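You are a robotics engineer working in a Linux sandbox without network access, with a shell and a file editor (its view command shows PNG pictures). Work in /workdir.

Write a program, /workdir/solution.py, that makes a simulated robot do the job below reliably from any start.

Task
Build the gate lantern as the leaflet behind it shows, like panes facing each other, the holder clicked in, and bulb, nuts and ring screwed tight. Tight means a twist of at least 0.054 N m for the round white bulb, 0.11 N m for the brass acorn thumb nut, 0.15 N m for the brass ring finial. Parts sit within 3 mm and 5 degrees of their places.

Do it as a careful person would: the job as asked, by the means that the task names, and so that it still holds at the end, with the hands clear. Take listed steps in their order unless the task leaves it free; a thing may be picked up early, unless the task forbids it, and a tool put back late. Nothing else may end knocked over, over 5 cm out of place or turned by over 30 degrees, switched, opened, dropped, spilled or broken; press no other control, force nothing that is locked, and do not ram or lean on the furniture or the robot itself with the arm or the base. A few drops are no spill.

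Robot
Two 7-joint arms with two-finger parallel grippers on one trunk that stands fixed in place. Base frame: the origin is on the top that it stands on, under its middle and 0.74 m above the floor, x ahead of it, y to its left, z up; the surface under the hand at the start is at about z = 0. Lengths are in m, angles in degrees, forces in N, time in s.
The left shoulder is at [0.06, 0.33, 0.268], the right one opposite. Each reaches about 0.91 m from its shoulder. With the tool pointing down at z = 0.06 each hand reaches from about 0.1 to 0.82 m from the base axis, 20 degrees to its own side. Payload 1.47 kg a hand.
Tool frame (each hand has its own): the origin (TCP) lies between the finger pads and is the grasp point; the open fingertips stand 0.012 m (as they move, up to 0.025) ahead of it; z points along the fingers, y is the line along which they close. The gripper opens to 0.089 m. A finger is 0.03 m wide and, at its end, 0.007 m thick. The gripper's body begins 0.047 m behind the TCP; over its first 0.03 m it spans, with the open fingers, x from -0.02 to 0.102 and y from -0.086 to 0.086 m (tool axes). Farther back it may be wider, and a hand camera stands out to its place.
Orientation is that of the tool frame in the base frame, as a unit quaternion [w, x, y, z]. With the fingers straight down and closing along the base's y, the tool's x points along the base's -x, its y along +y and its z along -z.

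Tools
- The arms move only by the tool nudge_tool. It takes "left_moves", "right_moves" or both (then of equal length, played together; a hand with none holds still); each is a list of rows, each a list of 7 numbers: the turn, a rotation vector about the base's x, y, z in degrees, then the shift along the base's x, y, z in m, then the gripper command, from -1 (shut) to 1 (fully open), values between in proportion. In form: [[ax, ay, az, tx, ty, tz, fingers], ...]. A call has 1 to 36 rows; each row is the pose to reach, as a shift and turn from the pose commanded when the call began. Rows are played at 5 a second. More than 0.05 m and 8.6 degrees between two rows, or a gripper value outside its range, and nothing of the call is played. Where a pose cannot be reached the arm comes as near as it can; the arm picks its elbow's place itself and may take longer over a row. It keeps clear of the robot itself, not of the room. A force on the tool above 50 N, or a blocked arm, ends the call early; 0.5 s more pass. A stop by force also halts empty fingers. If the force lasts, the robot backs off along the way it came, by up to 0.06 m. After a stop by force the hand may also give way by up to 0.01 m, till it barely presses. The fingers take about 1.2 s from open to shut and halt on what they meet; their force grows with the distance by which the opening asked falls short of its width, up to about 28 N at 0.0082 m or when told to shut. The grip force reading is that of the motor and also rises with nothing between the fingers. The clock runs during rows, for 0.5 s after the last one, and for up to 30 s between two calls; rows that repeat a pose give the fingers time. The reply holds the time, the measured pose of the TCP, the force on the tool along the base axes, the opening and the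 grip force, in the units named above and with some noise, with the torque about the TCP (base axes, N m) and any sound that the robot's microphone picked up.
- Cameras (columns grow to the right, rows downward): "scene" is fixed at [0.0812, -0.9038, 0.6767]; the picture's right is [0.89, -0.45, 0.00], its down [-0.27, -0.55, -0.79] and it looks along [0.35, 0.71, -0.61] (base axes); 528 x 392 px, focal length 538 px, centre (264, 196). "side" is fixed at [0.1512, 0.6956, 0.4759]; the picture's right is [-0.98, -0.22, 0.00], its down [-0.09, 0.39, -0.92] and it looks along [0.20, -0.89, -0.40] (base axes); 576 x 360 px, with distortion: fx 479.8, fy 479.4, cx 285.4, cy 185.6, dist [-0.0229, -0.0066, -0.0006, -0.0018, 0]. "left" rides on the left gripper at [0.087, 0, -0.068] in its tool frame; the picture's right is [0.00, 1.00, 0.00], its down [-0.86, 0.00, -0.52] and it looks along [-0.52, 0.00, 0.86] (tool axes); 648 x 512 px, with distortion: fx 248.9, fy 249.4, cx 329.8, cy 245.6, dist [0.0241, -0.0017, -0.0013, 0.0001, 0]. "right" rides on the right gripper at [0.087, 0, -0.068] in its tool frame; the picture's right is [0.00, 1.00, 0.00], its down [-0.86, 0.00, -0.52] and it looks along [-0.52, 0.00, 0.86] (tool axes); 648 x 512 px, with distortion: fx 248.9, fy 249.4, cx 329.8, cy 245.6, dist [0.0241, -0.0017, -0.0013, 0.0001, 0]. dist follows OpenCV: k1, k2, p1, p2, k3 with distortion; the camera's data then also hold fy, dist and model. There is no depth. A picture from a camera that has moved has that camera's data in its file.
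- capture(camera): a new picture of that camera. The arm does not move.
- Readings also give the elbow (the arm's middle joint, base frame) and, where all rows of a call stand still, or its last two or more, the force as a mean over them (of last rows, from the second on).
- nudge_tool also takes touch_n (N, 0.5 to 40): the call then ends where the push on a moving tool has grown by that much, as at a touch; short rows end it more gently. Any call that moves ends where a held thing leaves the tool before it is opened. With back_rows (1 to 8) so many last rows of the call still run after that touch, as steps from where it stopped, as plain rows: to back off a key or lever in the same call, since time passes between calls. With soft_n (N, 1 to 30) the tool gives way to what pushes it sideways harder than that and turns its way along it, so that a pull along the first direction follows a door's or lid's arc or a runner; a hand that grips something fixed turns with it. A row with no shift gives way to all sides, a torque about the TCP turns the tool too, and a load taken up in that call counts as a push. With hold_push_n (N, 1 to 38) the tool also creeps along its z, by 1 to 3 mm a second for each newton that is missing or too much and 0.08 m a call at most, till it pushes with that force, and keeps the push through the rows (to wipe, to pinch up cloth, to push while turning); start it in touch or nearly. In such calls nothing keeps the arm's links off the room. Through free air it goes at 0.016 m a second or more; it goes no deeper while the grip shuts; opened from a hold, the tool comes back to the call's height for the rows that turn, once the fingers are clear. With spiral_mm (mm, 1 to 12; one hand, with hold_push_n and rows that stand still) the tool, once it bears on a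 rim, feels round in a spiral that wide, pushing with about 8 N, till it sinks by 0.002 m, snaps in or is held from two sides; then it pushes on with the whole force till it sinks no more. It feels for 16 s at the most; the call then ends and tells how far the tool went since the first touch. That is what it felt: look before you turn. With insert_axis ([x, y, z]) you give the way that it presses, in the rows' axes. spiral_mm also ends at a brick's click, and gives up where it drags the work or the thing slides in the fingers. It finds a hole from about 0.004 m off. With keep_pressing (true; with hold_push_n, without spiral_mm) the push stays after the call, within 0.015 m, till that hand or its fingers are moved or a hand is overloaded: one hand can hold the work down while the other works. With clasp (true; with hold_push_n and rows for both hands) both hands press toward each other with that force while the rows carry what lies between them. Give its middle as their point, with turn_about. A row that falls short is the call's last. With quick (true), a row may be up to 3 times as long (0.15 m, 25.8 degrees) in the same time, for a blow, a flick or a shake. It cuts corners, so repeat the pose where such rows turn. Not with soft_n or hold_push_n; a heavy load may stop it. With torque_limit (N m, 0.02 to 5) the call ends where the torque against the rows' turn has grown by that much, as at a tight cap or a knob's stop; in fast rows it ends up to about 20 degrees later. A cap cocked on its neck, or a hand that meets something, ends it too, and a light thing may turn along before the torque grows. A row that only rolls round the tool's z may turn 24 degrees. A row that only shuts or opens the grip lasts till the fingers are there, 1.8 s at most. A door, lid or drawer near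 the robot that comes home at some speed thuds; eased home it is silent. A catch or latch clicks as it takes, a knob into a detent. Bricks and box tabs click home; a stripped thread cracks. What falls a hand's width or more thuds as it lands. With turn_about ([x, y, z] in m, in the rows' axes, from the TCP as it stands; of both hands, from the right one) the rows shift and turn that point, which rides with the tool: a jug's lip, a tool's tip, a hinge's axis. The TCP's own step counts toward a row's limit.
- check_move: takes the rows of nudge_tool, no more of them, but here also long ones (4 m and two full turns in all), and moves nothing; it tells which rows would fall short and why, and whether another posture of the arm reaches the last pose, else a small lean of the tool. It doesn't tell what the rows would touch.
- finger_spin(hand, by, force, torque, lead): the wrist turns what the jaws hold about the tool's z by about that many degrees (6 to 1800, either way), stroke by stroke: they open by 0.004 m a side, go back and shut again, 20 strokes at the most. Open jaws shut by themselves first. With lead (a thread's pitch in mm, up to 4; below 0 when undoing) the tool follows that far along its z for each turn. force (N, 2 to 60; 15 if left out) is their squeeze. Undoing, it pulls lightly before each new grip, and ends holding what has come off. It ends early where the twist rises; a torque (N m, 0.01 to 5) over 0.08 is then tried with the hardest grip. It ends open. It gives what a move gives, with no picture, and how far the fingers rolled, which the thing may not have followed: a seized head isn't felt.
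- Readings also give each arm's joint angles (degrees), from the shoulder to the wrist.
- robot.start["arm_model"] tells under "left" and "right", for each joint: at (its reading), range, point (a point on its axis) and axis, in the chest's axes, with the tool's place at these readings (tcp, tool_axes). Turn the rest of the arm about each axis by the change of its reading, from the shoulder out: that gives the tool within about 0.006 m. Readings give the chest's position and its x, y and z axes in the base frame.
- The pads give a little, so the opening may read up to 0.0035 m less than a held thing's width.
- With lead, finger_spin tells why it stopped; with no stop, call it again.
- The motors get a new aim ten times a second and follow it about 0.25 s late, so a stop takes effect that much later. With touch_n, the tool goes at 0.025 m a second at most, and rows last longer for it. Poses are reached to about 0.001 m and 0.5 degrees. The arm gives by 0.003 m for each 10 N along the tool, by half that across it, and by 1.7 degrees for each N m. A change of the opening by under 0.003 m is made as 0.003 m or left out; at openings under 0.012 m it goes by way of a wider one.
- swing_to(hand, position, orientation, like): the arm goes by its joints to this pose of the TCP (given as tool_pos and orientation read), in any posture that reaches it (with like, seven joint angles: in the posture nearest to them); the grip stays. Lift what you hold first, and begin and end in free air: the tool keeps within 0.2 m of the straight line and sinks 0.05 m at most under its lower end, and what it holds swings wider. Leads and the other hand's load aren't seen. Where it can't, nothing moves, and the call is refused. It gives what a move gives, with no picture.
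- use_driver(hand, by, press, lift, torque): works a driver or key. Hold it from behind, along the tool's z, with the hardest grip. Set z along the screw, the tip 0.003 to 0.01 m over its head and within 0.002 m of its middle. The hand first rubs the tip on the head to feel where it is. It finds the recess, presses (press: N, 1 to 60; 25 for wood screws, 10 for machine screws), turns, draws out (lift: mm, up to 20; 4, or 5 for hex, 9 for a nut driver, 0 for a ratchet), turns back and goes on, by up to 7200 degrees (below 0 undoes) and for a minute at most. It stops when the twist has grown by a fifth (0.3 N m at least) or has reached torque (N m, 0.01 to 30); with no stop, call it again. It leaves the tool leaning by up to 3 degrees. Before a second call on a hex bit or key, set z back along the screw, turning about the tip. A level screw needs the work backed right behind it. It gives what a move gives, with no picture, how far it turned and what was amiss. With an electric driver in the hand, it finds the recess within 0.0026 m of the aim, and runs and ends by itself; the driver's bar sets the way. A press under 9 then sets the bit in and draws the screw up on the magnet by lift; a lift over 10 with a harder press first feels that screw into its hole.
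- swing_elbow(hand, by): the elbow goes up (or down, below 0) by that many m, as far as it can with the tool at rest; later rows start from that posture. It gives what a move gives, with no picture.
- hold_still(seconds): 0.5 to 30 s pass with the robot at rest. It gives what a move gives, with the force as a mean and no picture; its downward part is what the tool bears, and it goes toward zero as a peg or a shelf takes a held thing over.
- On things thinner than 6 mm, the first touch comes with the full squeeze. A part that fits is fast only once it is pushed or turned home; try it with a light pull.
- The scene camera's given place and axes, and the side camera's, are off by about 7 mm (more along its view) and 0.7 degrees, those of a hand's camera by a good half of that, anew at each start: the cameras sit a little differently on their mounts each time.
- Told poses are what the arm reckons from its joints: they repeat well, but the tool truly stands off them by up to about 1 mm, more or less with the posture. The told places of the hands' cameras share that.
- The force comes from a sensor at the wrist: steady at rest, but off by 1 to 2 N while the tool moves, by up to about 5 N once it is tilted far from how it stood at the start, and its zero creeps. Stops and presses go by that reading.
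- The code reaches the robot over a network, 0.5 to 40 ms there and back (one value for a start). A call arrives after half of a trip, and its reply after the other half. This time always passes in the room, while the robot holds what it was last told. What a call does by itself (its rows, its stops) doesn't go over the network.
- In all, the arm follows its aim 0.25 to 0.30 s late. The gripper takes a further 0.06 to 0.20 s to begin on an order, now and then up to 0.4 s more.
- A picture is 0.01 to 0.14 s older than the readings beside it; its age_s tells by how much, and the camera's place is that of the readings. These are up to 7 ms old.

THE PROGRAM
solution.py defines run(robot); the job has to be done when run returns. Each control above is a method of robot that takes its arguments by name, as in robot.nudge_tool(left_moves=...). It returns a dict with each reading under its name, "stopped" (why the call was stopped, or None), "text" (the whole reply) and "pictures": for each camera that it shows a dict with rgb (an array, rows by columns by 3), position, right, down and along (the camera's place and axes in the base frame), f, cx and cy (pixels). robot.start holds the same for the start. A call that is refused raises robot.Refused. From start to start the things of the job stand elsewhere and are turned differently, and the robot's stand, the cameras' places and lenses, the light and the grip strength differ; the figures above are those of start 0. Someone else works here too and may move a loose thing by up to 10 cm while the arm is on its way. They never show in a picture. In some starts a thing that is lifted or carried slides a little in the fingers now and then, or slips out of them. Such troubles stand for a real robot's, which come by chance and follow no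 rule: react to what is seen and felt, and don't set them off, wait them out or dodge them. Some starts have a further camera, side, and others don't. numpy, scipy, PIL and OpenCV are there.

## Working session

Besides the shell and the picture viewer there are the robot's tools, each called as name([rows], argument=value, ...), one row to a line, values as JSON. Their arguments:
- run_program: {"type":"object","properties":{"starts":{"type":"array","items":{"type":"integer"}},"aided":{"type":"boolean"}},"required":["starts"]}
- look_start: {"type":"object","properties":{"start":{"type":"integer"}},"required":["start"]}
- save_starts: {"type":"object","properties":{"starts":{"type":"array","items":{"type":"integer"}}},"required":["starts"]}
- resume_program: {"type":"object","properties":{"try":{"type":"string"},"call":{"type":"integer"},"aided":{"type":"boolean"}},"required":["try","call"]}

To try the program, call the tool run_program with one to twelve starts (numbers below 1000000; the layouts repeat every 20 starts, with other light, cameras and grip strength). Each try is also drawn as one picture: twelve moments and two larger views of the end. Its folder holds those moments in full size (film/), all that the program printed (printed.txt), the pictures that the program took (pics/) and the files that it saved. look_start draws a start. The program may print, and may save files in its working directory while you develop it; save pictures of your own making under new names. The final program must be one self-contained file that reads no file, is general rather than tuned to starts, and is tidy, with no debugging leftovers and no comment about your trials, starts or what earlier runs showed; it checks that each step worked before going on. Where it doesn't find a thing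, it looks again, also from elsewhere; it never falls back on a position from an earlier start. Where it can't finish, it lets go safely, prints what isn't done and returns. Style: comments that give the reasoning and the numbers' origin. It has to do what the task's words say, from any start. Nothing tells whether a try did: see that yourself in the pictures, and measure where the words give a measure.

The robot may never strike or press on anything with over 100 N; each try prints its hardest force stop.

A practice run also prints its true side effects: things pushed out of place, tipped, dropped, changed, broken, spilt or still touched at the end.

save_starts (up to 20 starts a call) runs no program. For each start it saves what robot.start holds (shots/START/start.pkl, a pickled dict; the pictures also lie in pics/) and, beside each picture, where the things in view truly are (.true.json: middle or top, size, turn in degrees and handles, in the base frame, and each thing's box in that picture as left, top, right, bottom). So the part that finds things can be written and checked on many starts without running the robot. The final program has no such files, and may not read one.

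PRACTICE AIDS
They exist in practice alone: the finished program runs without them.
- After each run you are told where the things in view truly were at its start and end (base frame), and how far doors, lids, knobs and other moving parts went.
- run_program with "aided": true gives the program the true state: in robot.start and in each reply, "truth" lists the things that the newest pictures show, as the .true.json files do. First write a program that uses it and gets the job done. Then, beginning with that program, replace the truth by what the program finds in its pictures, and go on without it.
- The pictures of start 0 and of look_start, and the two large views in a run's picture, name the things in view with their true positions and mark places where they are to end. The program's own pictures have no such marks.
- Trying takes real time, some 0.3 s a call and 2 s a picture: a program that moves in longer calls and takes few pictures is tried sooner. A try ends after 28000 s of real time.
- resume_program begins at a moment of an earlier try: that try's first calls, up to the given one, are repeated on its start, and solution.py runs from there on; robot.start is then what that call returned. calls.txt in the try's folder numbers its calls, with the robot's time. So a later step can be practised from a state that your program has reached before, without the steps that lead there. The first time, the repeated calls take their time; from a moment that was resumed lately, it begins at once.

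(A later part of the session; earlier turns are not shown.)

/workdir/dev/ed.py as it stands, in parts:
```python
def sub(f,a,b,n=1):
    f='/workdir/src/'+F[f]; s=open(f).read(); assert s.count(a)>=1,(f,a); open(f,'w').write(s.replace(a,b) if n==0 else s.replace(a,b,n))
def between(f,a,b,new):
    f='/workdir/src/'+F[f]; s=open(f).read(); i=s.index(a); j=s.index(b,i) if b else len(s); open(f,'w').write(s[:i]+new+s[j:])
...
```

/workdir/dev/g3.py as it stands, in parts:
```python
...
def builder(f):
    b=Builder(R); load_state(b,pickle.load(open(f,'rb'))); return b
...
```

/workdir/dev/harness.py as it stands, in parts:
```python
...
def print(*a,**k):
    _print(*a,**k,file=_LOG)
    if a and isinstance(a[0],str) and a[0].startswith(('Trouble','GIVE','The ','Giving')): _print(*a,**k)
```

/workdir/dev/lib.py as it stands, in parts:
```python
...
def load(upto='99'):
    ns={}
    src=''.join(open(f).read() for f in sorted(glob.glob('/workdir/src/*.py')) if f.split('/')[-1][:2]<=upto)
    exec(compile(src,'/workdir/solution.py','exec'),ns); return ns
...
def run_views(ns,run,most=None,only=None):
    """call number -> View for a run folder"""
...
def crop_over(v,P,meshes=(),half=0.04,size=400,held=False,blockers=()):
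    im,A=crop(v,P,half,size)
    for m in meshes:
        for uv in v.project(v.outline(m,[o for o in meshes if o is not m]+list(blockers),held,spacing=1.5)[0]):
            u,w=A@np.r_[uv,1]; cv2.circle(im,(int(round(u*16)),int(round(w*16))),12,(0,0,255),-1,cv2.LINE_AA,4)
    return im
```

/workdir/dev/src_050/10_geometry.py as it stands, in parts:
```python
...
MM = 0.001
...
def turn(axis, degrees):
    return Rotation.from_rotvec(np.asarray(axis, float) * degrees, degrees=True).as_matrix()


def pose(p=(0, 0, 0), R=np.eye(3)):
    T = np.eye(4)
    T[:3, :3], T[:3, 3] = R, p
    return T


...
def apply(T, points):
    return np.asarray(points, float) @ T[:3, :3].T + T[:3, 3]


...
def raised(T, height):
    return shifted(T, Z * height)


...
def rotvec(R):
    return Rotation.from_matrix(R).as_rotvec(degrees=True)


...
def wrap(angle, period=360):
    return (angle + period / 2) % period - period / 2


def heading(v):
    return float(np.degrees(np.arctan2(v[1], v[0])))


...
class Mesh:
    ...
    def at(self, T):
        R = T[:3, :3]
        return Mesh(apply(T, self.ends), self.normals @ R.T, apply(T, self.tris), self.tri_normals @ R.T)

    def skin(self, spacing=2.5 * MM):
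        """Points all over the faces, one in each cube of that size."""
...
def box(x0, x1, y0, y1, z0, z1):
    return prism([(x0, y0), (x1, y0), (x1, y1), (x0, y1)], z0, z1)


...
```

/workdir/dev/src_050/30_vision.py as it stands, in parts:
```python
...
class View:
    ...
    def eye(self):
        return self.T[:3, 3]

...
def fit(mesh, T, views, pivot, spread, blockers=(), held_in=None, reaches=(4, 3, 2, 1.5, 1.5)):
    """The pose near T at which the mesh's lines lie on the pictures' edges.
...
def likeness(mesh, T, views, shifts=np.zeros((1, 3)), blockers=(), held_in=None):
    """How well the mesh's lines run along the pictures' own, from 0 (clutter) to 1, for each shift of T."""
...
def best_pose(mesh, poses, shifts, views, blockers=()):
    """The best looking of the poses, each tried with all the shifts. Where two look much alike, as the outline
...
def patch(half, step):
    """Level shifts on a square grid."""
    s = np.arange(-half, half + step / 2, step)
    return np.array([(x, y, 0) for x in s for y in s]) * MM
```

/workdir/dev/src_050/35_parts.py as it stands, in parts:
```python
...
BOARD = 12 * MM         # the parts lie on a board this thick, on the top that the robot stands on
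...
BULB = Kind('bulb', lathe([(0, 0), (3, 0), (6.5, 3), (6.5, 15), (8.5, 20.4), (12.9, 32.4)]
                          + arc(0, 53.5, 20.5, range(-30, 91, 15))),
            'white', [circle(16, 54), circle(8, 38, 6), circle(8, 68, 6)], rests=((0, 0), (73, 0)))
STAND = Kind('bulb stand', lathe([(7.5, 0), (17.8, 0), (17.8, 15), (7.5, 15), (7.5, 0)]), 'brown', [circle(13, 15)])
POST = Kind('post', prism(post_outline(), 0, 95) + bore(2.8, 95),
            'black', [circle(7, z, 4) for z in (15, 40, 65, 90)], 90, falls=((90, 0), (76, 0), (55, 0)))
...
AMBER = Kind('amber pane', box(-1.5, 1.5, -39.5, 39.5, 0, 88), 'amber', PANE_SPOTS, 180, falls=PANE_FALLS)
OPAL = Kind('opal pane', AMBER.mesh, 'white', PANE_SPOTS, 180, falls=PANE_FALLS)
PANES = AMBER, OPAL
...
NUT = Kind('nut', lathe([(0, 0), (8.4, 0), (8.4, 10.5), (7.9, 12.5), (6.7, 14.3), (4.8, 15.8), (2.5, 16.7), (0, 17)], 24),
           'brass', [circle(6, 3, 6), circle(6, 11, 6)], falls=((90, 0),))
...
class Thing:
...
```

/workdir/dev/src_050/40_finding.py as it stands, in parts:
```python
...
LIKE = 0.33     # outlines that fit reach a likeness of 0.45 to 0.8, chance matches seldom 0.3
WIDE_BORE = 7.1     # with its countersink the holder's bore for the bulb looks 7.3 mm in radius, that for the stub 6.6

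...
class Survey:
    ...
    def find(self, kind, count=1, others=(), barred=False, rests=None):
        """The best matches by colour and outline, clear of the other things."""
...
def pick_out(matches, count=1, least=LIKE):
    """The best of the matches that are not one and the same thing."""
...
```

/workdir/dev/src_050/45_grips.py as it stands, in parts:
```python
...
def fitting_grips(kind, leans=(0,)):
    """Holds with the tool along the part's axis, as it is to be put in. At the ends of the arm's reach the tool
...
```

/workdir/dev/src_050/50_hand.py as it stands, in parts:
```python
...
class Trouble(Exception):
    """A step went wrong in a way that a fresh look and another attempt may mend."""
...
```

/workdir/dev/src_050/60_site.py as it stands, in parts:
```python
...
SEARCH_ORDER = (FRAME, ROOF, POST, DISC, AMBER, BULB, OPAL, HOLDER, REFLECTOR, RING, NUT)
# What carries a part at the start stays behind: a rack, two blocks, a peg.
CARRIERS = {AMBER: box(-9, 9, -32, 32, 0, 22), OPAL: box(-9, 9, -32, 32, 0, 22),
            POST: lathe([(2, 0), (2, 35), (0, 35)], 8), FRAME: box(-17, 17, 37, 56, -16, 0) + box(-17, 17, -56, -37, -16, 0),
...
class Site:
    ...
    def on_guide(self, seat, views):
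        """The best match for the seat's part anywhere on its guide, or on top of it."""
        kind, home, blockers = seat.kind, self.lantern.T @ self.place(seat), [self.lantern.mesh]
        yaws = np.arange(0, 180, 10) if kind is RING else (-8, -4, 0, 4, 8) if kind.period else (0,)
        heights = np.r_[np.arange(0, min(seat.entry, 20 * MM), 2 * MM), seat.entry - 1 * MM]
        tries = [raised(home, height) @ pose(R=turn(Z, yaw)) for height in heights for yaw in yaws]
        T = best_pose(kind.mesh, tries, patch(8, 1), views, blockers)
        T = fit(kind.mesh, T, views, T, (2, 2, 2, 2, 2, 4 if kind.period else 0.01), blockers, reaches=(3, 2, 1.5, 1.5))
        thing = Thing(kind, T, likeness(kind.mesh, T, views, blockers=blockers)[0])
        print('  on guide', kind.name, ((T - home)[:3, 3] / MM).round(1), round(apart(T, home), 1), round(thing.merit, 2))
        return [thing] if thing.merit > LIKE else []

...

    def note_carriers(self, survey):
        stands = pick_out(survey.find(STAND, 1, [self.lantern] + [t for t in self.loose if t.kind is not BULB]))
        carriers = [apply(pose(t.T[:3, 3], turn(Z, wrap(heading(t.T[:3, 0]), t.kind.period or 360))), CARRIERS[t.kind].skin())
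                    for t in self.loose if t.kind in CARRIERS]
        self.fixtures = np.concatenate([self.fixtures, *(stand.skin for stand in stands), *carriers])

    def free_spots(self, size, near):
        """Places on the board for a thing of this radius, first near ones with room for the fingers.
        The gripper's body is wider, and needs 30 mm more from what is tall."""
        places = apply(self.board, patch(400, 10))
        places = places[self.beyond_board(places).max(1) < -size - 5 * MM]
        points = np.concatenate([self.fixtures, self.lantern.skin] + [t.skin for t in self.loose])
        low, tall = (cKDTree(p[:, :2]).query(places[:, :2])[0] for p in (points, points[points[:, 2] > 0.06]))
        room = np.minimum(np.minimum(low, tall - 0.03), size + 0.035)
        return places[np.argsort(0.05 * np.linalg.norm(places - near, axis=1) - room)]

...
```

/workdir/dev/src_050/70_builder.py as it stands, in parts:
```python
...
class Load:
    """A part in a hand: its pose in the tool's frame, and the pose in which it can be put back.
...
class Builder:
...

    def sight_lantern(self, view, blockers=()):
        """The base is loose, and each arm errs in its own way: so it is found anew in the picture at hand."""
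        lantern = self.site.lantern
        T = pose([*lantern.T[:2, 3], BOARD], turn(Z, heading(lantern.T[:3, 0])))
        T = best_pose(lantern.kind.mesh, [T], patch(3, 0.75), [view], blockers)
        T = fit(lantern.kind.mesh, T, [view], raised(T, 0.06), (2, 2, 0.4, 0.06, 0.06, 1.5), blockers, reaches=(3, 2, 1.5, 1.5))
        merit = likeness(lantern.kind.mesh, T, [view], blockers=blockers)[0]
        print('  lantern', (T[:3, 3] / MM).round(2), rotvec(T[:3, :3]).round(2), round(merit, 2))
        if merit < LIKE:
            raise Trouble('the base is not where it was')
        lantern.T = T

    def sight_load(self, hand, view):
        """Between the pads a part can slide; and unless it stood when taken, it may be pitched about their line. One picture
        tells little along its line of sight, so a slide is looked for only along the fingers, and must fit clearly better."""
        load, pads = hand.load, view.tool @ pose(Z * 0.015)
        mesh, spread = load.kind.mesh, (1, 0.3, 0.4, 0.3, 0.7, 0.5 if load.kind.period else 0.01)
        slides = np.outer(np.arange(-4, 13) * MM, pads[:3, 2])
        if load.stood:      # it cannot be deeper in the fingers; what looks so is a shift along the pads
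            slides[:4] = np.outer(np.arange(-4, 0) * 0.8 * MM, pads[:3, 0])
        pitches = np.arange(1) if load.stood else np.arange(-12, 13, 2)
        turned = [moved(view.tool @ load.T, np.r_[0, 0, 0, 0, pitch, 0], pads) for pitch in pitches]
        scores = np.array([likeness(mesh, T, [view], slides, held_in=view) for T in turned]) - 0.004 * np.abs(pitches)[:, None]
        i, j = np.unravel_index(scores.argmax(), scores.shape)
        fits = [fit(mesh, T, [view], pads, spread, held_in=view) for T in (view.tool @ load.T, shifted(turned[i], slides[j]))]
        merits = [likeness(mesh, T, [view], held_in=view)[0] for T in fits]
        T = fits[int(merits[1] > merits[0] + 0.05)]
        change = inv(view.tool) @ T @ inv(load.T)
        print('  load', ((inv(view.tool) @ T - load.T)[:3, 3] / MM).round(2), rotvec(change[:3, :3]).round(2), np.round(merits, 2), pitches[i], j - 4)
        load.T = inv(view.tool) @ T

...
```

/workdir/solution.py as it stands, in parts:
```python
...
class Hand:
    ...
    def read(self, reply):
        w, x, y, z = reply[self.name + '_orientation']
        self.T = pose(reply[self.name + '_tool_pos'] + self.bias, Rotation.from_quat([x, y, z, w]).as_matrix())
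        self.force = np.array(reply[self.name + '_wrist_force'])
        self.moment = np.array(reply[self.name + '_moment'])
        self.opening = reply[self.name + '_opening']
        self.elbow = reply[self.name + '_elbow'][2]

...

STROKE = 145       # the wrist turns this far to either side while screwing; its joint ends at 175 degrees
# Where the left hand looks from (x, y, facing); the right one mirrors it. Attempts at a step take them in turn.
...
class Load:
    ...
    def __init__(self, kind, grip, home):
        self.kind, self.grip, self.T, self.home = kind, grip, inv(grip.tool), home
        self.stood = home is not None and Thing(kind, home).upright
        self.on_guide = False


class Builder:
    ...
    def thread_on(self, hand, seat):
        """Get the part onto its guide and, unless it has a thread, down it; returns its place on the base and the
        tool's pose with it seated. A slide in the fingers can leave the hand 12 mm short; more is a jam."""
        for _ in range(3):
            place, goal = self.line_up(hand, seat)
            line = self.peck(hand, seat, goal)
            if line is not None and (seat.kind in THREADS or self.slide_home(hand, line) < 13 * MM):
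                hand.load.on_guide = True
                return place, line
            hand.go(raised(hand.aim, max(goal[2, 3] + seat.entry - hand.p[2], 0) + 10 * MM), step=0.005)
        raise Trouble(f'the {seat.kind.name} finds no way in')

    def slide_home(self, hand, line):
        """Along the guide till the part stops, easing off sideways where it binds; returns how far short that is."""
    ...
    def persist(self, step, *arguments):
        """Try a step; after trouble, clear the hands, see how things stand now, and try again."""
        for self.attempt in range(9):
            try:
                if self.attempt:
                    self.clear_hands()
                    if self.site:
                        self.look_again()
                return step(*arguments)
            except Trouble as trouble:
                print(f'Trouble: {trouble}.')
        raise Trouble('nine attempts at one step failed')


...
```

```bash
cd /workdir && awk '/Trouble-DROP/{f=1} f' runs/050_start104/log.txt | grep -E "SEAT|grip|seen|Trouble|stock|TOUCH|drag|FELL|hold_push" | sed -E "s/j=\[.*\] ez=[0-9.]+//; s/.*stock.*\(('ambe'[^)]*)\).*/stock \1/" | cut -c1-150 | head -70; echo; sed -n '1992,2234p' runs/050_start107/log.txt | grep -E "seen|grip" | cut -c1-120;  sed -n '1992,2000p' runs/050_start107/log.txt | cut -c1-130
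```

```text
Trouble-DROP amber pane tool [0.375 0.1   0.247] foot z 0.164
Trouble: the amber pane slipped out of the fingers.
    FELL [([0.35, -0.007, 0.08], 0.0, 0), ([0.347, 0.113, 0.014], -73.0, 90)]
    FELL [([0.35, -0.007, 0.08], 0.0, 0), ([0.347, 0.113, 0.014], -73.0, 90)]
    FELL [([0.35, -0.007, 0.08], 0.0, 0), ([0.347, 0.113, 0.014], -73.0, 90)]
    FELL [([0.35, -0.007, 0.08], 0.0, 0), ([0.347, 0.113, 0.014], -73.0, 90)]
stock 'ambe', 0.85, 'lying'
== SEAT 8 amber pane
  grip left 6.0 1.2 0.01  51 10 [15.7  0.  14.8] [-0.  0. -1.] [-0.01  0.   -1.  ]
  seen [ 0.5 -0.9 -0.3] [-0.4  0.6 -0.1] 0.75
  grip left 6.0 1.3 0.01  51 10 [15.7 -0.  15. ] [-0.  0. -1.] [-0.  0. -1.]
   [254] t=466.1 nudge l 2 {'touch_n': 4.0} p=[375.3, 119.4, 38.3] F=[-0.9, 0.9, 2.0] Mz=-0.02 w=88.7/0.8  stopped in row 2: TOUCH
Trouble: the fingers did not get round the amber pane.
stock 'ambe', 0.83, 'lying'
== SEAT 8 amber pane
  grip left 6.0 1.5 0.01  50 10 [15.7 -0.   8.7] [-0.    0.01 -1.  ] [-0.02  0.   -1.  ]
  seen [ 0.3 -1.1 -0.6] [-0.8  0.9  0.2] 0.79
  grip left 6.0 1.5 0.01  50 10 [15.7  0.   9. ] [ 0. -0. -1.] [-0.  0. -1.]
   [296] t=546.3 nudge l 2 {'touch_n': 4.0} p=[382.5, 122.2, 38.8] F=[-0.6, 1.0, 1.7] Mz=0.0 w=88.7/0.5  stopped in row 2: TOUCH
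Trouble: the fingers did not get round the amber pane.
stock 'ambe', 0.84, 'lying'
== SEAT 8 amber pane
  grip left 6.0 1.1 0.01  49 10 [15.7 -0.   2.8] [-0.  0. -1.] [-0.01 -0.   -1.  ]
  drag left [-61. -35.   0.] [26.  0. 44.] (6.0, np.float64(2.4), 0.0)
   [340] t=626.9 nudge l 16 {'touch_n': 3} p=[347.0, 113.0, 39.1] F=[-0.1, 0.1, 0.8] Mz=0.01 w=0.0/22.3  stopped in row 13: TOUCH
   [341] t=634.6 nudge l 36 {'hold_push_n': 5} p=[288.0, 77.6, 39.0] F=[0.7, 0.9, 4.8] Mz=0.0 w=0.0/21.8  
Trouble: the amber pane could not be grasped, and had to be dragged.
stock 'ambe', 0.84, 'lying'
== SEAT 8 amber pane
  grip left 6.0 2.2 0.25  -106 10 [-15.7  -0.   -2.6] [-0.  0. -1.] [-0.02 -0.   -1.  ]
  seen [0.5 2.2 0. ] [ 1.3  0.4 -3.1] -0.03
Trouble: the amber pane is not where it was.
stock 'ambe', 0.85, 'lying'
== SEAT 8 amber pane
  grip left 6.0 1.9 0.39  -118 10 [-15.7  -0.   41.9] [-0.  0. -1.] [ 0.01 -0.   -1.  ]
  seen [-0.8 -0.2 -1.1] [ 0.  -0.4 -0.3] 0.82
  grip left 5.9 1.2 0.39  -118 10 [-15.7   0.   42. ] [-0.  0. -1.] [ 0. -0. -1.]
   [428] t=794.4 nudge l 8 {'touch_n': 3} p=[306.1, 97.9, 23.9] F=[-0.1, 0.4, 1.0] Mz=0.0 w=88.7/0.0  stopped in row 8: TOUCH
Trouble-DROP amber pane tool [0.305 0.097 0.043] foot z 0.03
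Trouble: the amber pane slipped out of the fingers.
    FELL [([0.35, -0.007, 0.08], 0.0, 0), ([0.309, 0.1, 0.014], -72.0, 90)]
    FELL [([0.35, -0.007, 0.08], 0.0, 0), ([0.309, 0.1, 0.014], -72.0, 90)]
    FELL [([0.35, -0.007, 0.08], 0.0, 0), ([0.309, 0.1, 0.014], -72.0, 90)]
    FELL [([0.35, -0.007, 0.08], 0.0, 0), ([0.309, 0.1, 0.014], -72.0, 90)]
stock 'ambe', 0.83, 'lying'
== SEAT 8 amber pane
  grip left 6.0 2.8 0.03  61 10 [-15.7   0.   42. ] [-0.  0. -1.] [ 0. -0. -1.]
  seen [-0.  -0.7 -1.4] [-0.3  0.1 -0.4] 0.84
  grip left 6.0 1.7 0.03  61 10 [-15.7  -0.   42. ] [-0.  0. -1.] [ 0.  0. -1.]
   [473] t=877.1 nudge l 9 {'touch_n': 3} p=[310.6, 100.1, 24.7] F=[-0.2, 0.2, 0.7] Mz=0.01 w=88.7/0.0  stopped in row 8: TOUCH
Trouble-DROP amber pane tool [0.309 0.099 0.043] foot z 0.03
Trouble: the amber pane slipped out of the fingers.
    FELL [([0.35, -0.007, 0.08], 0.0, 0), ([0.309, 0.099, 0.014], -72.0, 90)]
    FELL [([0.35, -0.007, 0.08], 0.0, 0), ([0.309, 0.099, 0.014], -72.0, 90)]
    FELL [([0.35, -0.007, 0.08], 0.0, 0), ([0.309, 0.099, 0.014], -72.0, 90)]
    FELL [([0.35, -0.007, 0.08], 0.0, 0), ([0.309, 0.099, 0.014], -72.0, 90)]
stock 'ambe', 0.85, 'lying'
== SEAT 8 amber pane
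  grip left 6.0 2.4 0.03  61 10 [-15.7  -0.   42. ] [ 0. -0. -1.] [-0.  0. -1.]
  seen [ 0.1 -1.  -0.6] [ 0.2 -0.1 -0.3] 0.84
  grip left 6.0 1.6 0.03  61 10 [-15.7  -0.   42. ] [-0.  0. -1.] [-0.  0. -1.]
   [522] t=955.4 nudge l 8 {'touch_n': 3} p=[311.8, 99.8, 24.2] F=[0.5, 0.6, 1.2] Mz=-0.04 w=88.7/0.6  stopped in row 8: TOUCH
Trouble-DROP amber pane tool [0.313 0.093 0.208] foot z 0.194
Trouble: the amber pane slipped out of the fingers.
    FELL [([0.35, -0.007, 0.08], 0.0, 0), ([0.324, 0.074, 0.014], -73.0, 90)]
    FELL [([0.35, -0.007, 0.08], 0.0, 0), ([0.324, 0.074, 0.014], -73.0, 90)]
    FELL [([0.35, -0.007, 0.08], 0.0, 0), ([0.324, 0.074, 0.014], -73.0, 90)]
    FELL [([0.35, -0.007, 0.08], 0.0, 0), ([0.324, 0.074, 0.014], -73.0, 90)]
stock 'ambe', 0.83, 'lying'
== SEAT 8 amber pane

  grip left 4.8 2.5 0.1  -83 12 [-2.7 -2.7 31.4] [ 0.29  0.29 -0.91] [-0.65 -0.65 -0.41]
  seen [-1.6  3.6 -0. ] [ 0. -0. -0.] 0.2
  grip left 4.6 2.6 0.1  -83 12 [-2.7 -2.7 31.4] [ 0.29  0.29 -0.91] [-0.65 -0.65 -0.41]
  seen [-0.4  3.5  0. ] [-0. -0. -0.] 0.26
  grip left 4.3 2.6 0.1  -83 12 [-2.7 -2.7 31.4] [ 0.29  0.29 -0.91] [-0.65 -0.65 -0.41]
  seen [-2.6 -2.7 -0. ] [-0.  0.  0.] 0.13
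  grip left 4.2 2.6 0.1  -83 12 [-2.7 -2.7 31.4] [ 0.29  0.29 -0.91] [-0.65 -0.65 -0.41]
  seen [-1.3  3.8  0. ] [ 0. -0. -0.] 0.22
  grip right 5.8 1.5 0.14 makeshift -1 12 [-22.2  -2.3   4.7] [ 0.38  0.32 -0.87] [-0.5   0.68  0.54]
  seen [-3.  -0.5 -0. ] [0.  0.  7.2] 0.51
  grip right 4.8 1.4 0.14 makeshift -1 12 [-22.2  -1.9   4.4] [ 0.38  0.32 -0.87] [-0.5   0.61  0.62]
  grip right 6.0 1.9 0.0  -89 12 [-18.5   0.   15. ] [ 0. -0. -1.] [ 0. -0.  1.]
  seen [ 3.5 -5.1  0. ] [-0.   0.  -5.7] 0.52
  grip right 6.0 1.9 0.0  -93 12 [-18.5  -0.   15. ] [ 0.  0. -1.] [0. 0. 1.]
  grip left 6.0 2.5 0.06  -31 12 [ 0.   0.  27.5] [ 0.  0. -1.] [ 0.26 -0.97  0.  ]
  seen [-3.8 -2.3 -0. ] [ 0. -0. -0.] 0.42
  grip left 6.0 2.5 0.07  -30 12 [ 0.   0.  27.5] [ 0.  0. -1.] [ 0.26 -0.97  0.  ]
== SEAT 15 nut
  grip left 4.8 2.5 0.1  -83 12 [-2.7 -2.7 31.4] [ 0.29  0.29 -0.91] [-0.65 -0.65 -0.41]
   [1419] t=2346.1 nudge r 2  p=[299.0, -2.7, 248.2] F=[2.9, 0.0, -2.4] Mz=-0.01 w=49.6/0.1 j=[29, -14, 23, 127, 6, 66, -16] ez=0.
   [1420] t=2348.1 swing r  {'position': [0.3, -0.47, 0.34], 'orientation': [0.0, 1.0, 0.0, 0.0], 'like': [-25, -40, 0, 139, 0, 81
   [1421] t=2351.4 nudge l 13  p=[312.0, 93.9, 250.1] F=[-0.4, -1.1, -0.5] Mz=0.01 w=28.8/0.2 j=[8, -32, 38, 138, 4, 67, -48] ez=0
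   [1422] t=2354.4 nudge l 12  p=[361.1, -65.7, 64.3] F=[-0.8, -1.3, -1.1] Mz=0.03 w=28.8/0.1 j=[18, 34, 49, 112, -54, 67, -38] ez
   [1423] capture left
  seen [-1.6  3.6 -0. ] [ 0. -0. -0.] 0.2
Trouble: the nut is not where it was.
```

```bash
cd /workdir && cat dev/lib.py | head -60; cat dev/g3.py; cat dev/ed.py; ls runs/050_start107/pics | sed -n '1,3p'; ls runs/050_start107/pics | wc -l
```

```text
import glob,pickle,json
import numpy as np, cv2
def load(upto='99'):
    ns={}
    src=''.join(open(f).read() for f in sorted(glob.glob('/workdir/src/*.py')) if f.split('/')[-1][:2]<=upto)
    exec(compile(src,'/workdir/solution.py','exec'),ns); return ns
def overlay(view,items,scale=4,crop=None,pad=12,size=None):
    """items: list of meshes (world)"""
    pts=[]
    for m in items:
        P=view.outline(m,[o for o in items if o is not m],spacing=1.5)[0]
        pts.append(view.project(P))
    allp=np.concatenate(pts)
    h,w=view.smooth.shape[:2]
    if crop is None:
        if len(allp)==0: crop=(0,0,w,h)
        else: crop=(max(0,int(allp[:,0].min())-pad),max(0,int(allp[:,1].min())-pad),min(w,int(allp[:,0].max())+pad),min(h,int(allp[:,1].max())+pad))
    x0,y0,x1,y1=crop
    if size: scale=size/max(x1-x0,y1-y0)
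    im=np.clip(255*(view.smooth[y0:y1,x0:x1,::-1]/255)**0.75,0,255).astype(np.uint8)
    im=cv2.resize(im,None,fx=scale,fy=scale,interpolation=cv2.INTER_CUBIC)
    for uv in allp:
        u,v=(uv-[x0,y0]+0.5)*scale-0.5
        cv2.circle(im,(int(round(u*16)),int(round(v*16))),12,(0,0,255) ,-1,cv2.LINE_AA,4)
    if size:
        out=np.zeros((size,size,3),np.uint8); out[:im.shape[0],:im.shape[1]]=im[:size,:size]; im=out
    return im
def grid(ims,cols):
    h=max(i.shape[0] for i in ims); w=max(i.shape[1] for i in ims)
    rows=(len(ims)+cols-1)//cols
    out=np.zeros((rows*h,cols*w,3),np.uint8)
    for k,i in enumerate(ims): out[k//cols*h:k//cols*h+i.shape[0],k%cols*w:k%cols*w+i.shape[1]]=i
    return out
def run_views(ns,run,most=None,only=None):
    """call number -> View for a run folder"""
    import os
    L=pickle.load(open(f'/workdir/runs/{run}/looks.pkl','rb'))
    fs=sorted((f for f in glob.glob(f'/workdir/runs/{run}/pics/*.json') if not os.path.basename(f).startswith('000') and 'true' not in f and ('left' in f or 'right' in f)),key=lambda f:int(os.path.basename(f).split('_')[0]))
    fs=fs[-len(L):] if len(fs)>len(L) else fs
    out={}; final={l['hand']:l for l in L}
    for l,f in list(zip(L,fs))[:most]:
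        if only and l['n'] not in only: continue
        pic=json.load(open(f)); pic['rgb']=cv2.imread(f[:-5]+'.png')[...,::-1]
        v=ns['View'](pic,final[l['hand']]['mount'],l['opening']); v.wood=final[l['hand']]['wood']; v.load=l['load']; v.hand=l['hand']; v.raw=pic['rgb']; out[l['n']]=v
    return out
def rewood(ns,run,V):
    first=run_views(ns,run,18)
    for h in ('left','right'):
        w=ns['wood_colour']([v for v in first.values() if v.hand==h][:5])
        for v in V:
            if v.hand==h: v.wood=w
    return V
def crop(v,P,half=0.04,size=400,gamma=0.7):
    c=v.project(P); r=half*249/max((np.linalg.inv(v.T)@np.r_[P,1])[2],0.04)
    A=np.float32([[size/(2*r),0,-(c[0]-r)*size/(2*r)],[0,size/(2*r),-(c[1]-r)*size/(2*r)]])
    im=cv2.warpAffine(np.ascontiguousarray(v.raw),A,(size,size),flags=cv2.INTER_CUBIC)
    return (255*(im[...,::-1]/255)**gamma).astype(np.uint8).copy(),A
def crop_over(v,P,meshes=(),half=0.04,size=400,held=False,blockers=()):
    im,A=crop(v,P,half,size)
    for m in meshes:
from lib import *
import sys,time
ns=load(); exec(open('harness.py').read().replace("open('log.txt','w',buffering=1)","sys.stdout"),ns); globals().update(ns)
class R:
    start=pickle.load(open('/workdir/shots/0/start.pkl','rb')); Refused=KeyError
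def builder(f):
    b=Builder(R); load_state(b,pickle.load(open(f,'rb'))); return b
if __name__=='__main__':
  for g in fitting_grips(NUT,(0,24,-24)):
    P=apply(g.tool,[[15*MM,0,fingertip(g.width)],[-15*MM,0,fingertip(g.width)]]); print((P/MM).round(1).tolist(),g.straight is g)
    if g.tool[2,0]<0 and g.straight is not g: break
  for f,kinds in (('029_start27/state_2_*',[BULB,POST,AMBER,NUT]),('029_start37/state_0_38*',[NUT,POST,AMBER,DISC,ROOF]),('029_start28/state_0_38*',[NUT,POST,AMBER])):
    b=builder(sorted(glob.glob('/workdir/runs/'+f))[0]); print(f)
    for t in b.site.loose:
        if t.kind in kinds:
            t0=time.time(); sys.stdout.write(f'{t.kind.name[:5]} {(t.middle*1000).round()} '); h,g=b.choose(t)
            if g.makeshift:
                h.load=Load(t.kind,g,t.T); b.site.loose.remove(t); print(b.open_place(h,t.T)[:3,3],time.time()-t0)
def sub(f,a,b,n=1):
    f='/workdir/src/'+F[f]; s=open(f).read(); assert s.count(a)>=1,(f,a); open(f,'w').write(s.replace(a,b) if n==0 else s.replace(a,b,n))
def between(f,a,b,new):
    f='/workdir/src/'+F[f]; s=open(f).read(); i=s.index(a); j=s.index(b,i) if b else len(s); open(f,'w').write(s[:i]+new+s[j:])
import os
F={int(n[:2]):n for n in os.listdir('/workdir/src')}
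000_left.json
000_left.png
000_right.json
578
```

```bash
cd /workdir && cat > dev/c4.py <<'E'
import glob,pickle,numpy as np
for r in sorted(glob.glob('/workdir/runs/050_*')+glob.glob('/workdir/runs/042_*')):
    st=pickle.load(open(glob.glob(r+'/state_0_*.pkl')[0],'rb'))['site']
    b=st['T'][:3,3]; p=b[:2]+[0.065,0.13]; F=st['fixtures']
    n=(np.linalg.norm(F[:,:2]-p,axis=1)<0.02).sum()
    bulb=[T for k,T in st['loose'] if k=='bulb'][0]
    print(r[-12:],n,'bulb upright' if bulb[2,2]>0.9 else 'lying',((bulb[:3,3]-[*p,0])*1000).round())
E
python dev/c4.py
```

```text
/042_start62 744 bulb upright [-1.  0. 12.]
/042_start68 0 bulb upright [-0. -1. 12.]
/042_start69 744 bulb upright [ 0. -1. 12.]
/042_start70 744 bulb upright [ 1. -1. 12.]
/042_start71 744 lying [ 40. -39.  17.]
/042_start75 744 bulb upright [ 0. -0. 12.]
/042_start77 744 bulb upright [ 0.  0. 12.]
/042_start83 744 bulb upright [ 0. -0. 12.]
/042_start86 744 lying [34. -2. 17.]
/042_start92 744 bulb upright [ 0. -0. 12.]
050_start100 0 bulb upright [-1. -1. 12.]
050_start101 0 bulb upright [-2.  1. 12.]
050_start102 744 bulb upright [-1. -0. 12.]
050_start103 0 bulb upright [-1.  0. 12.]
050_start104 0 bulb upright [-1.  0. 12.]
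050_start105 744 bulb upright [-1.  0. 12.]
050_start106 744 lying [-39. -22.  17.]
050_start107 744 lying [37. 12. 17.]
050_start108 744 bulb upright [-1.  0. 12.]
050_start109 744 bulb upright [-0. -1. 12.]
```

```bash
cd /workdir/dev && cat > e70.py <<'E'
from ed import *
sub(60,"""# What carries a part at the start stays behind: a rack, two blocks, a peg.
CARRIERS = {AMBER: box(-9, 9, -32, 32, 0, 22), OPAL: box(-9, 9, -32, 32, 0, 22),""",
"""# What carries a standing part stays behind: a rack, a stand, two blocks, a peg.
CARRIERS = {AMBER: box(-9, 9, -32, 32, 0, 22), OPAL: box(-9, 9, -32, 32, 0, 22), BULB: STAND.mesh,""")
between(60,"    def note_carriers","    def free_spots",'''    def note_carriers(self, survey):
        """The bulb may lie beside its stand, so that is also looked for by itself."""
        stands = pick_out(survey.find(STAND, 1, [self.lantern] + [t for t in self.loose if t.kind is not BULB]))
        clouds = [self.fixtures] + [stand.skin for stand in stands]
        for thing in self.loose:
            if thing.kind in CARRIERS and thing.upright:
                yaw = wrap(heading(thing.T[:3, 0]), thing.kind.period or 360)
                clouds.append(apply(pose(thing.T[:3, 3], turn(Z, yaw)), CARRIERS[thing.kind].skin()))
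        self.fixtures = np.concatenate(clouds)

''')
between(70,"    def sight_lantern","    def sight_load",'''    def sight_lantern(self, view, blockers=()):
        """The base is loose, and each arm errs in its own way: so it is found anew in the picture at hand.
        A weak match may mean that it has been pushed or twisted; then a wider search follows."""
        lantern = self.site.lantern
        mesh, best = lantern.kind.mesh, None
        for yaws, shifts in ((0,), patch(3, 0.75)), (range(-8, 9, 2), patch(10, 1)):
            tries = [pose([*lantern.T[:2, 3], BOARD], turn(Z, heading(lantern.T[:3, 0]) + yaw)) for yaw in yaws]
            T = best_pose(mesh, tries, shifts, [view], blockers)
            T = fit(mesh, T, [view], raised(T, 0.06), (2, 2, 0.4, 0.06, 0.06, 1.5), blockers, reaches=CLOSE)
            seen = Thing(lantern.kind, T, likeness(mesh, T, [view], blockers=blockers)[0])
            print('  lantern', (T[:3, 3] / MM).round(2), rotvec(T[:3, :3]).round(2), round(seen.merit, 2))
            best = seen if not best or seen.merit > best.merit + CLEARLY else best
            if best.merit > 1.7 * LIKE:
                break
        if best.merit < LIKE:
            raise Trouble('the base is not where it was')
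        lantern.T = best.T

''')
sub(40,"WIDE_BORE = 7.1","CLEARLY = 0.05      # the likeness by which a far-fetched match must beat the expected one\nCLOSE = 3, 2, 1.5, 1.5      # how far (pixels) the rounds of a fit look for edges where the guess is good\nWIDE_BORE = 7.1")
sub(70,"merits[0] + 0.05","merits[0] + CLEARLY")
sub(70,"reaches=(3, 2, 1.5, 1.5)","reaches=CLOSE",0)
sub(60,"reaches=(3, 2, 1.5, 1.5)","reaches=CLOSE",0)
sub(70,"np.arange(-4, 13) * MM, pads","np.arange(-4, 23 if load.kind in (POST, *PANES) else 13) * MM, pads")
E
PYTHONPATH=.:$PYTHONPATH python e70.py && cd .. && grep -n "capture" runs/050_start107/log.txt | awk -F: '($1>340&&$1<394)||($1>800&&$1<925)' ; ls runs/050_start107 | grep -E "state_(5|13|14)_"
```

```text
344:   [241] capture left
354:   [248] capture left
368:   [256] capture left
382:   [264] capture left
806:   [537] capture right
815:   [540] capture right
825:   [547] capture right
829:   [549] capture right
915:   [612] capture right
state_13_486.pkl
state_14_1188.pkl
state_14_1369.pkl
state_14_537.pkl
state_14_704.pkl
state_14_944.pkl
state_5_239.pkl
state_5_311.pkl
```

```bash
cd /workdir/dev && cat > c5.py <<'E'
from g3 import *
V=run_views(ns,'050_start107',only=(248,256,264,547,549,612))
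b=builder('/workdir/runs/050_start107/state_14_537.pkl')
for n in (547,612):
    v=V[n]; t0=time.time(); b.sight_lantern(v,[NUT.mesh.at(v.tool@v.load[1])]); sys.stdout.write(f'{time.time()-t0:.1f}s\n')
b=builder('/workdir/runs/050_start107/state_5_239.pkl'); h=b.hands[1]
for n in (248,256):
    v=V[n]; h.load=Load(POST,next(fitting_grips(POST)),np.eye(4)); h.load.T=v.load[1]; b.sight_load(h,v)
    if n==248: im=crop_over(v,apply(v.tool@h.load.T,POST.middle),[POST.mesh.at(v.tool@h.load.T)],half=0.07,size=600,held=True)
cv2.imwrite('/workdir/v/c5.png',im)
E
PYTHONPATH=.:$PYTHONPATH python c5.py
```

```text
  lantern [347.45  44.87  11.71] [ 0.01 -0.    0.27] 0.35
  lantern [346.11  42.07  11.65] [-0.    0.    5.48] 0.62
0.6s
  lantern [346.36  42.28  11.55] [-0.02 -0.01  5.06] 0.59
0.1s
  load [0.11 0.38 0.14] [-0.2  -0.33  0.16] [0.32 0.34] 0 17
  load [ 0.68 -0.1  17.51] [ 0.13 -0.32  0.01] [0.36 0.53] 0 17
```

View /workdir/v/c5.png

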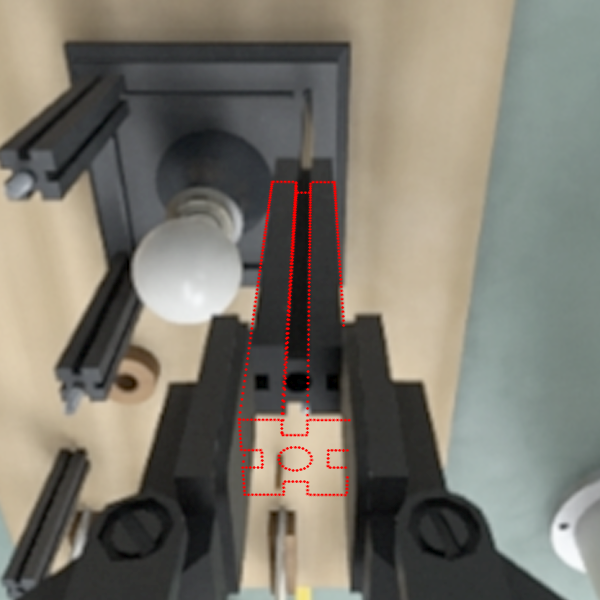

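```bash
cd /workdir/dev && cat > e71.py <<'E'
from ed import *
sub(70,"np.arange(-4, 23 if load.kind in (POST, *PANES) else 13) * MM, pads","np.arange(-4, load.slide + 1) * MM, pads")
sub(70,"        self.on_guide = False\n","        self.slide = 22 if kind in (POST, *PANES) else 12       # the most (mm) that it can slide without falling\n        self.on_guide = False\n")
sub(70,"self.slide_home(hand, line) < 13 * MM","self.slide_home(hand, line) < hand.load.slide * MM")
sub(70,"A slide in the fingers can leave the hand 12 mm short; more is a jam.","An unseen slide in the fingers leaves the hand short; more than that is a jam.")
sub(70,"self.slide = 22 if kind in (POST, *PANES) else 12 ","self.slide = 22 if kind in (POST, *PANES) else 13 ")
sub(70,"for self.attempt in range(9):","for self.attempt in range(ATTEMPTS):")
sub(70,"""            except Trouble as trouble:
                print(f'Trouble: {trouble}.')
        raise Trouble('nine attempts at one step failed')""","""            except (Trouble, ValueError) as trouble:        # the fits raise the latter on pictures that show nothing
                print(f'Trouble: {trouble}.')
        raise Trouble(f'{ATTEMPTS} attempts at one step failed')""")
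sub(70,"STROKE = 145 ","ATTEMPTS = 15       # a pane that lies flat offers only its 3 mm edges, and stays in about one grasp of four\nSTROKE = 145 ")
E
PYTHONPATH=.:$PYTHONPATH python e71.py && cd .. && cat > dev/build.py <<'E'
"""build.py [dev_run.py [state.pkl]]; without arguments the debug lines are left out"""
import glob,sys,base64,zlib,re
src=''.join(open(f).read() for f in sorted(glob.glob('/workdir/src/*.py')))
if len(sys.argv)>1:
    src+='\n\n'+open('/workdir/dev/harness.py').read()
    if len(sys.argv)>2: src+='\nimport base64,zlib\nSTATE=pickle.loads(zlib.decompress(base64.b64decode(%r)))\n'%base64.b64encode(zlib.compress(open(sys.argv[2],'rb').read()))
    else: src+='\nSTATE=None\n'
    src+=open(sys.argv[1]).read()
else:
    src=''.join(l for l in src.splitlines(True) if not re.search(r"print\('  |print\(hand.name|grip\.note|# debug$",l))
open('/workdir/solution.py','w').write(src)
compile(src,'solution.py','exec')
E
python dev/build.py && grep -n "print(" solution.py; awk 'length>120{print NR": "length}' solution.py | wc -l; awk 'length>120{print NR": "$0}' solution.py; python -m pyflakes solution.py 2>&1 | head
```

```text
630:    def footprint(self, things):
669:        barred = self.footprint(others) | barred
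1119:        guesses = [self.lantern, *survey.guesses(kind, kind.rests, survey.footprint([]), 3)]
1816:                print(f'Trouble: {trouble}.')
1826:        print('The lantern is built.')
1829:        print(f'Giving up, as {trouble}. Not fitted:', ', '.join(seat.kind.name for seat in SEATS if seat not in done))
1833:        print(f'The hands could not be cleared: {trouble}.')
41
356:                 'black': lambda: np.maximum(grey * ramp(light, -0.12, -0.42), ramp(light, -0.9, -1.3) * ramp(red, 0.1, 0)),
505:               'white', [circle(10, 44, 20), circle(9, 30, 6), circle(9, 15, 6), circle(9, 2, 6)], rests=((0, 0), (90, 0)))
514: PANE_SPOTS = [[(0, y, z) for y in range(-36, 37, 12) for z in (12, 35, 55, 72, 87, 87)]]     # the lit top edge shows best
522: NUT = Kind('nut', lathe([(0, 0), (8.4, 0), (8.4, 10.5), (7.9, 12.5), (6.7, 14.3), (4.8, 15.8), (2.5, 16.7), (0, 17)], 24),
524: ROOF = Kind('roof', lathe([(28.3, 9), (28.3, 0), (31, 0), (33, 2.5), (33, 9)], 4)      # the spigot for the frame's opening
526:             + lathe([(12.9, 36.3), (12.9, 51.8), (0, 51.8)], 24) + lathe([(2.45, 51.8), (2.45, 67.8), (1.8, 68.8), (0, 68.8)], 16),
615:                 self.masks = [(np.dstack([view.colour(colour), view.free]) * 255 * view.free[..., None]).astype(np.uint8)
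623:                     say *= ~self.on_leaflet(view.eye + (coarse - view.eye) * view.eye[2] / max(view.eye[2] - z * MM, MM))
654:                 score = sum(np.roll(self.vote(kind.colour, spot[2]) * ~barred, -(spot[:2] / self.CELL).round().astype(int), (0, 1))
671:         rough = [likeness(kind.mesh, guess.T, best_views(self.views, guess, 3), patch(6, 1.5)).max() for guess in guesses]
679:                 match = refine(spun, views, 18 if kind in PANES or kind is POST and not guess.upright else 7, kind.yaws_to_try(guess.upright))
724:         fits = [fit(BASE.mesh, shifted(starts[i], shifts[scores[i].argmax()]), [view], pose(base.middle), (3, 3, 3, 1, 1, 1))
814:                     yield Grip(backed(tip, fingertip(2 * half * MM)), 2 * half * MM, play * MM, (merit - 12 / play) * MM)
862:             room = min(clearance(a.tool, a, apply(b.tool, gripper_points(b.width))) for a, b in ((grip, first), (first, grip)))
955:         return [pose(p0 + s * (p1 - p0), turn(lean0 + s * (lean1 - lean0), 1) @ down(self.azimuth(p0) + roll0 + s * spin))
1062:     """Pitch (mm) and turns; the twists (N m) that mean seated and tight; the degrees a row and those of the last turn."""
1069: THREADS = {BULB: Thread(2.7, 3, 0.05, 0.054, 2, 4), NUT: Thread(0.8, 6, 0.07, 0.11, 3, 120), RING: Thread(0.8, 6, 0.08, 0.15, 1.5, 6)}
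1075:             POST: lathe([(2, 0), (2, 35), (0, 35)], 8), FRAME: box(-17, 17, 37, 56, -16, 0) + box(-17, 17, -56, -37, -16, 0),
1102:         points[:, 2] = np.where((self.beyond_board(points).max(1) < 1 * MM) | self.plugs[close], BOARD, pins[close] * 8 * MM)
1117:         """The base is loose too. Its colour shows where it is and its turn but for quarter turns; the least is taken."""
1121:         seen = pick_out(refine(Thing(kind, T), best_views(survey.views, Thing(kind, T), 3), 8, range(-8, 9, 2)) for T in poses)
1165:         return T[2, 3] if np.linalg.norm(T[:2, 3]) < 2.6 * MM and askew < (8 if thing.kind in THREADS else 4) else np.inf
1200:         points = np.concatenate([self.obstacles(thing.middle, but=thing), ground[(ground[:, 2] > 0) & ~on_board]]) - 6 * MM * Z
1213:         return shifted(seat.T, sum((T[:3, 3] * [1, 1, 0] for other, T in self.filled.items() if other.kind is seat.centre), 0))
1345:         """Between the pads a part can slide; and unless it stood when taken, it may be pitched about their line. One picture
1346:         tells little along its line of sight, so a slide is looked for only along the fingers, and must fit clearly better."""
1354:         scores = np.array([likeness(mesh, T, [view], slides, held_in=view) for T in turned]) - 0.004 * np.abs(pitches)[:, None]
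1356:         fits = [fit(mesh, T, [view], pads, spread, held_in=view) for T in (view.tool @ load.T, shifted(turned[i], slides[j]))]
1367:         around, ground = self.site.obstacles(thing.middle, but=thing), self.site.ground(thing.middle, max(0.055, thing.kind.height))
1391:                 option = next((o for o in self.options(thing, passing_grips(thing)) if any(taking_over(kind, o[1]))), None)
1469:                 thing = self.set_down(hand, self.open_place(hand, moved(thing.T, np.r_[0, 0, 0, 0, 0, yaw], pose(thing.middle))))
1511:         """A pose for the part in hand like T, as seen from the shoulder, but on a free spot of the board in easy reach."""
1548:         grip = max(taking_over(kind, load.grip), key=lambda o: o[1] + o[0].merit - 4 * MM * taker.strain(place @ o[0].tool))[0]
1554:         T = fit(kind.mesh, T, [view], giver.T @ pose(Z * 0.015), (1.5, 1.5, 1.5, 5 if kind.period else 0.5, 5, 0.5), fingers)
1563:         self.close_on(taker, Load(load.kind, grip, None), slack=4 * MM)      # the part may sit askew till the giver lets go
1623:             hand.feel(*legs, (raised(line, seat.caught - 3 * MM), 1 * MM if seat.entry - seat.caught < 0.01 else 2.5 * MM), touch=3)
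1665:         stop = hand.play([raised(foot @ pose(R=turn(Z, -a)) @ inv(foot) @ hand.aim, -sink * a / angles[-1] - pitch * a / 360)
1687:             turned, stop = self.stroke(hand, foot, left - 90 if far else 360, 16 if far else 6, torque_limit=thread.seated)
1733:             hand.go(raised(hand.aim, 0.02), raised(hand.aim, 0.02) @ pose(R=turn(Z, np.copysign(64, hand.roll(hand.aim)))))
1739:         T = fit(kind.mesh, T, [view], T, (1, 1, 0.7, 0.2, 0.2, 2 if kind.period else 0.01), [lantern.mesh], reaches=CLOSE)
1748:         thing = next((thing for thing in things[:-1] if site.height_over(seat, thing) < HOME or self.choose(thing)), things[-1])
python3.13: No module named pyflakes
```

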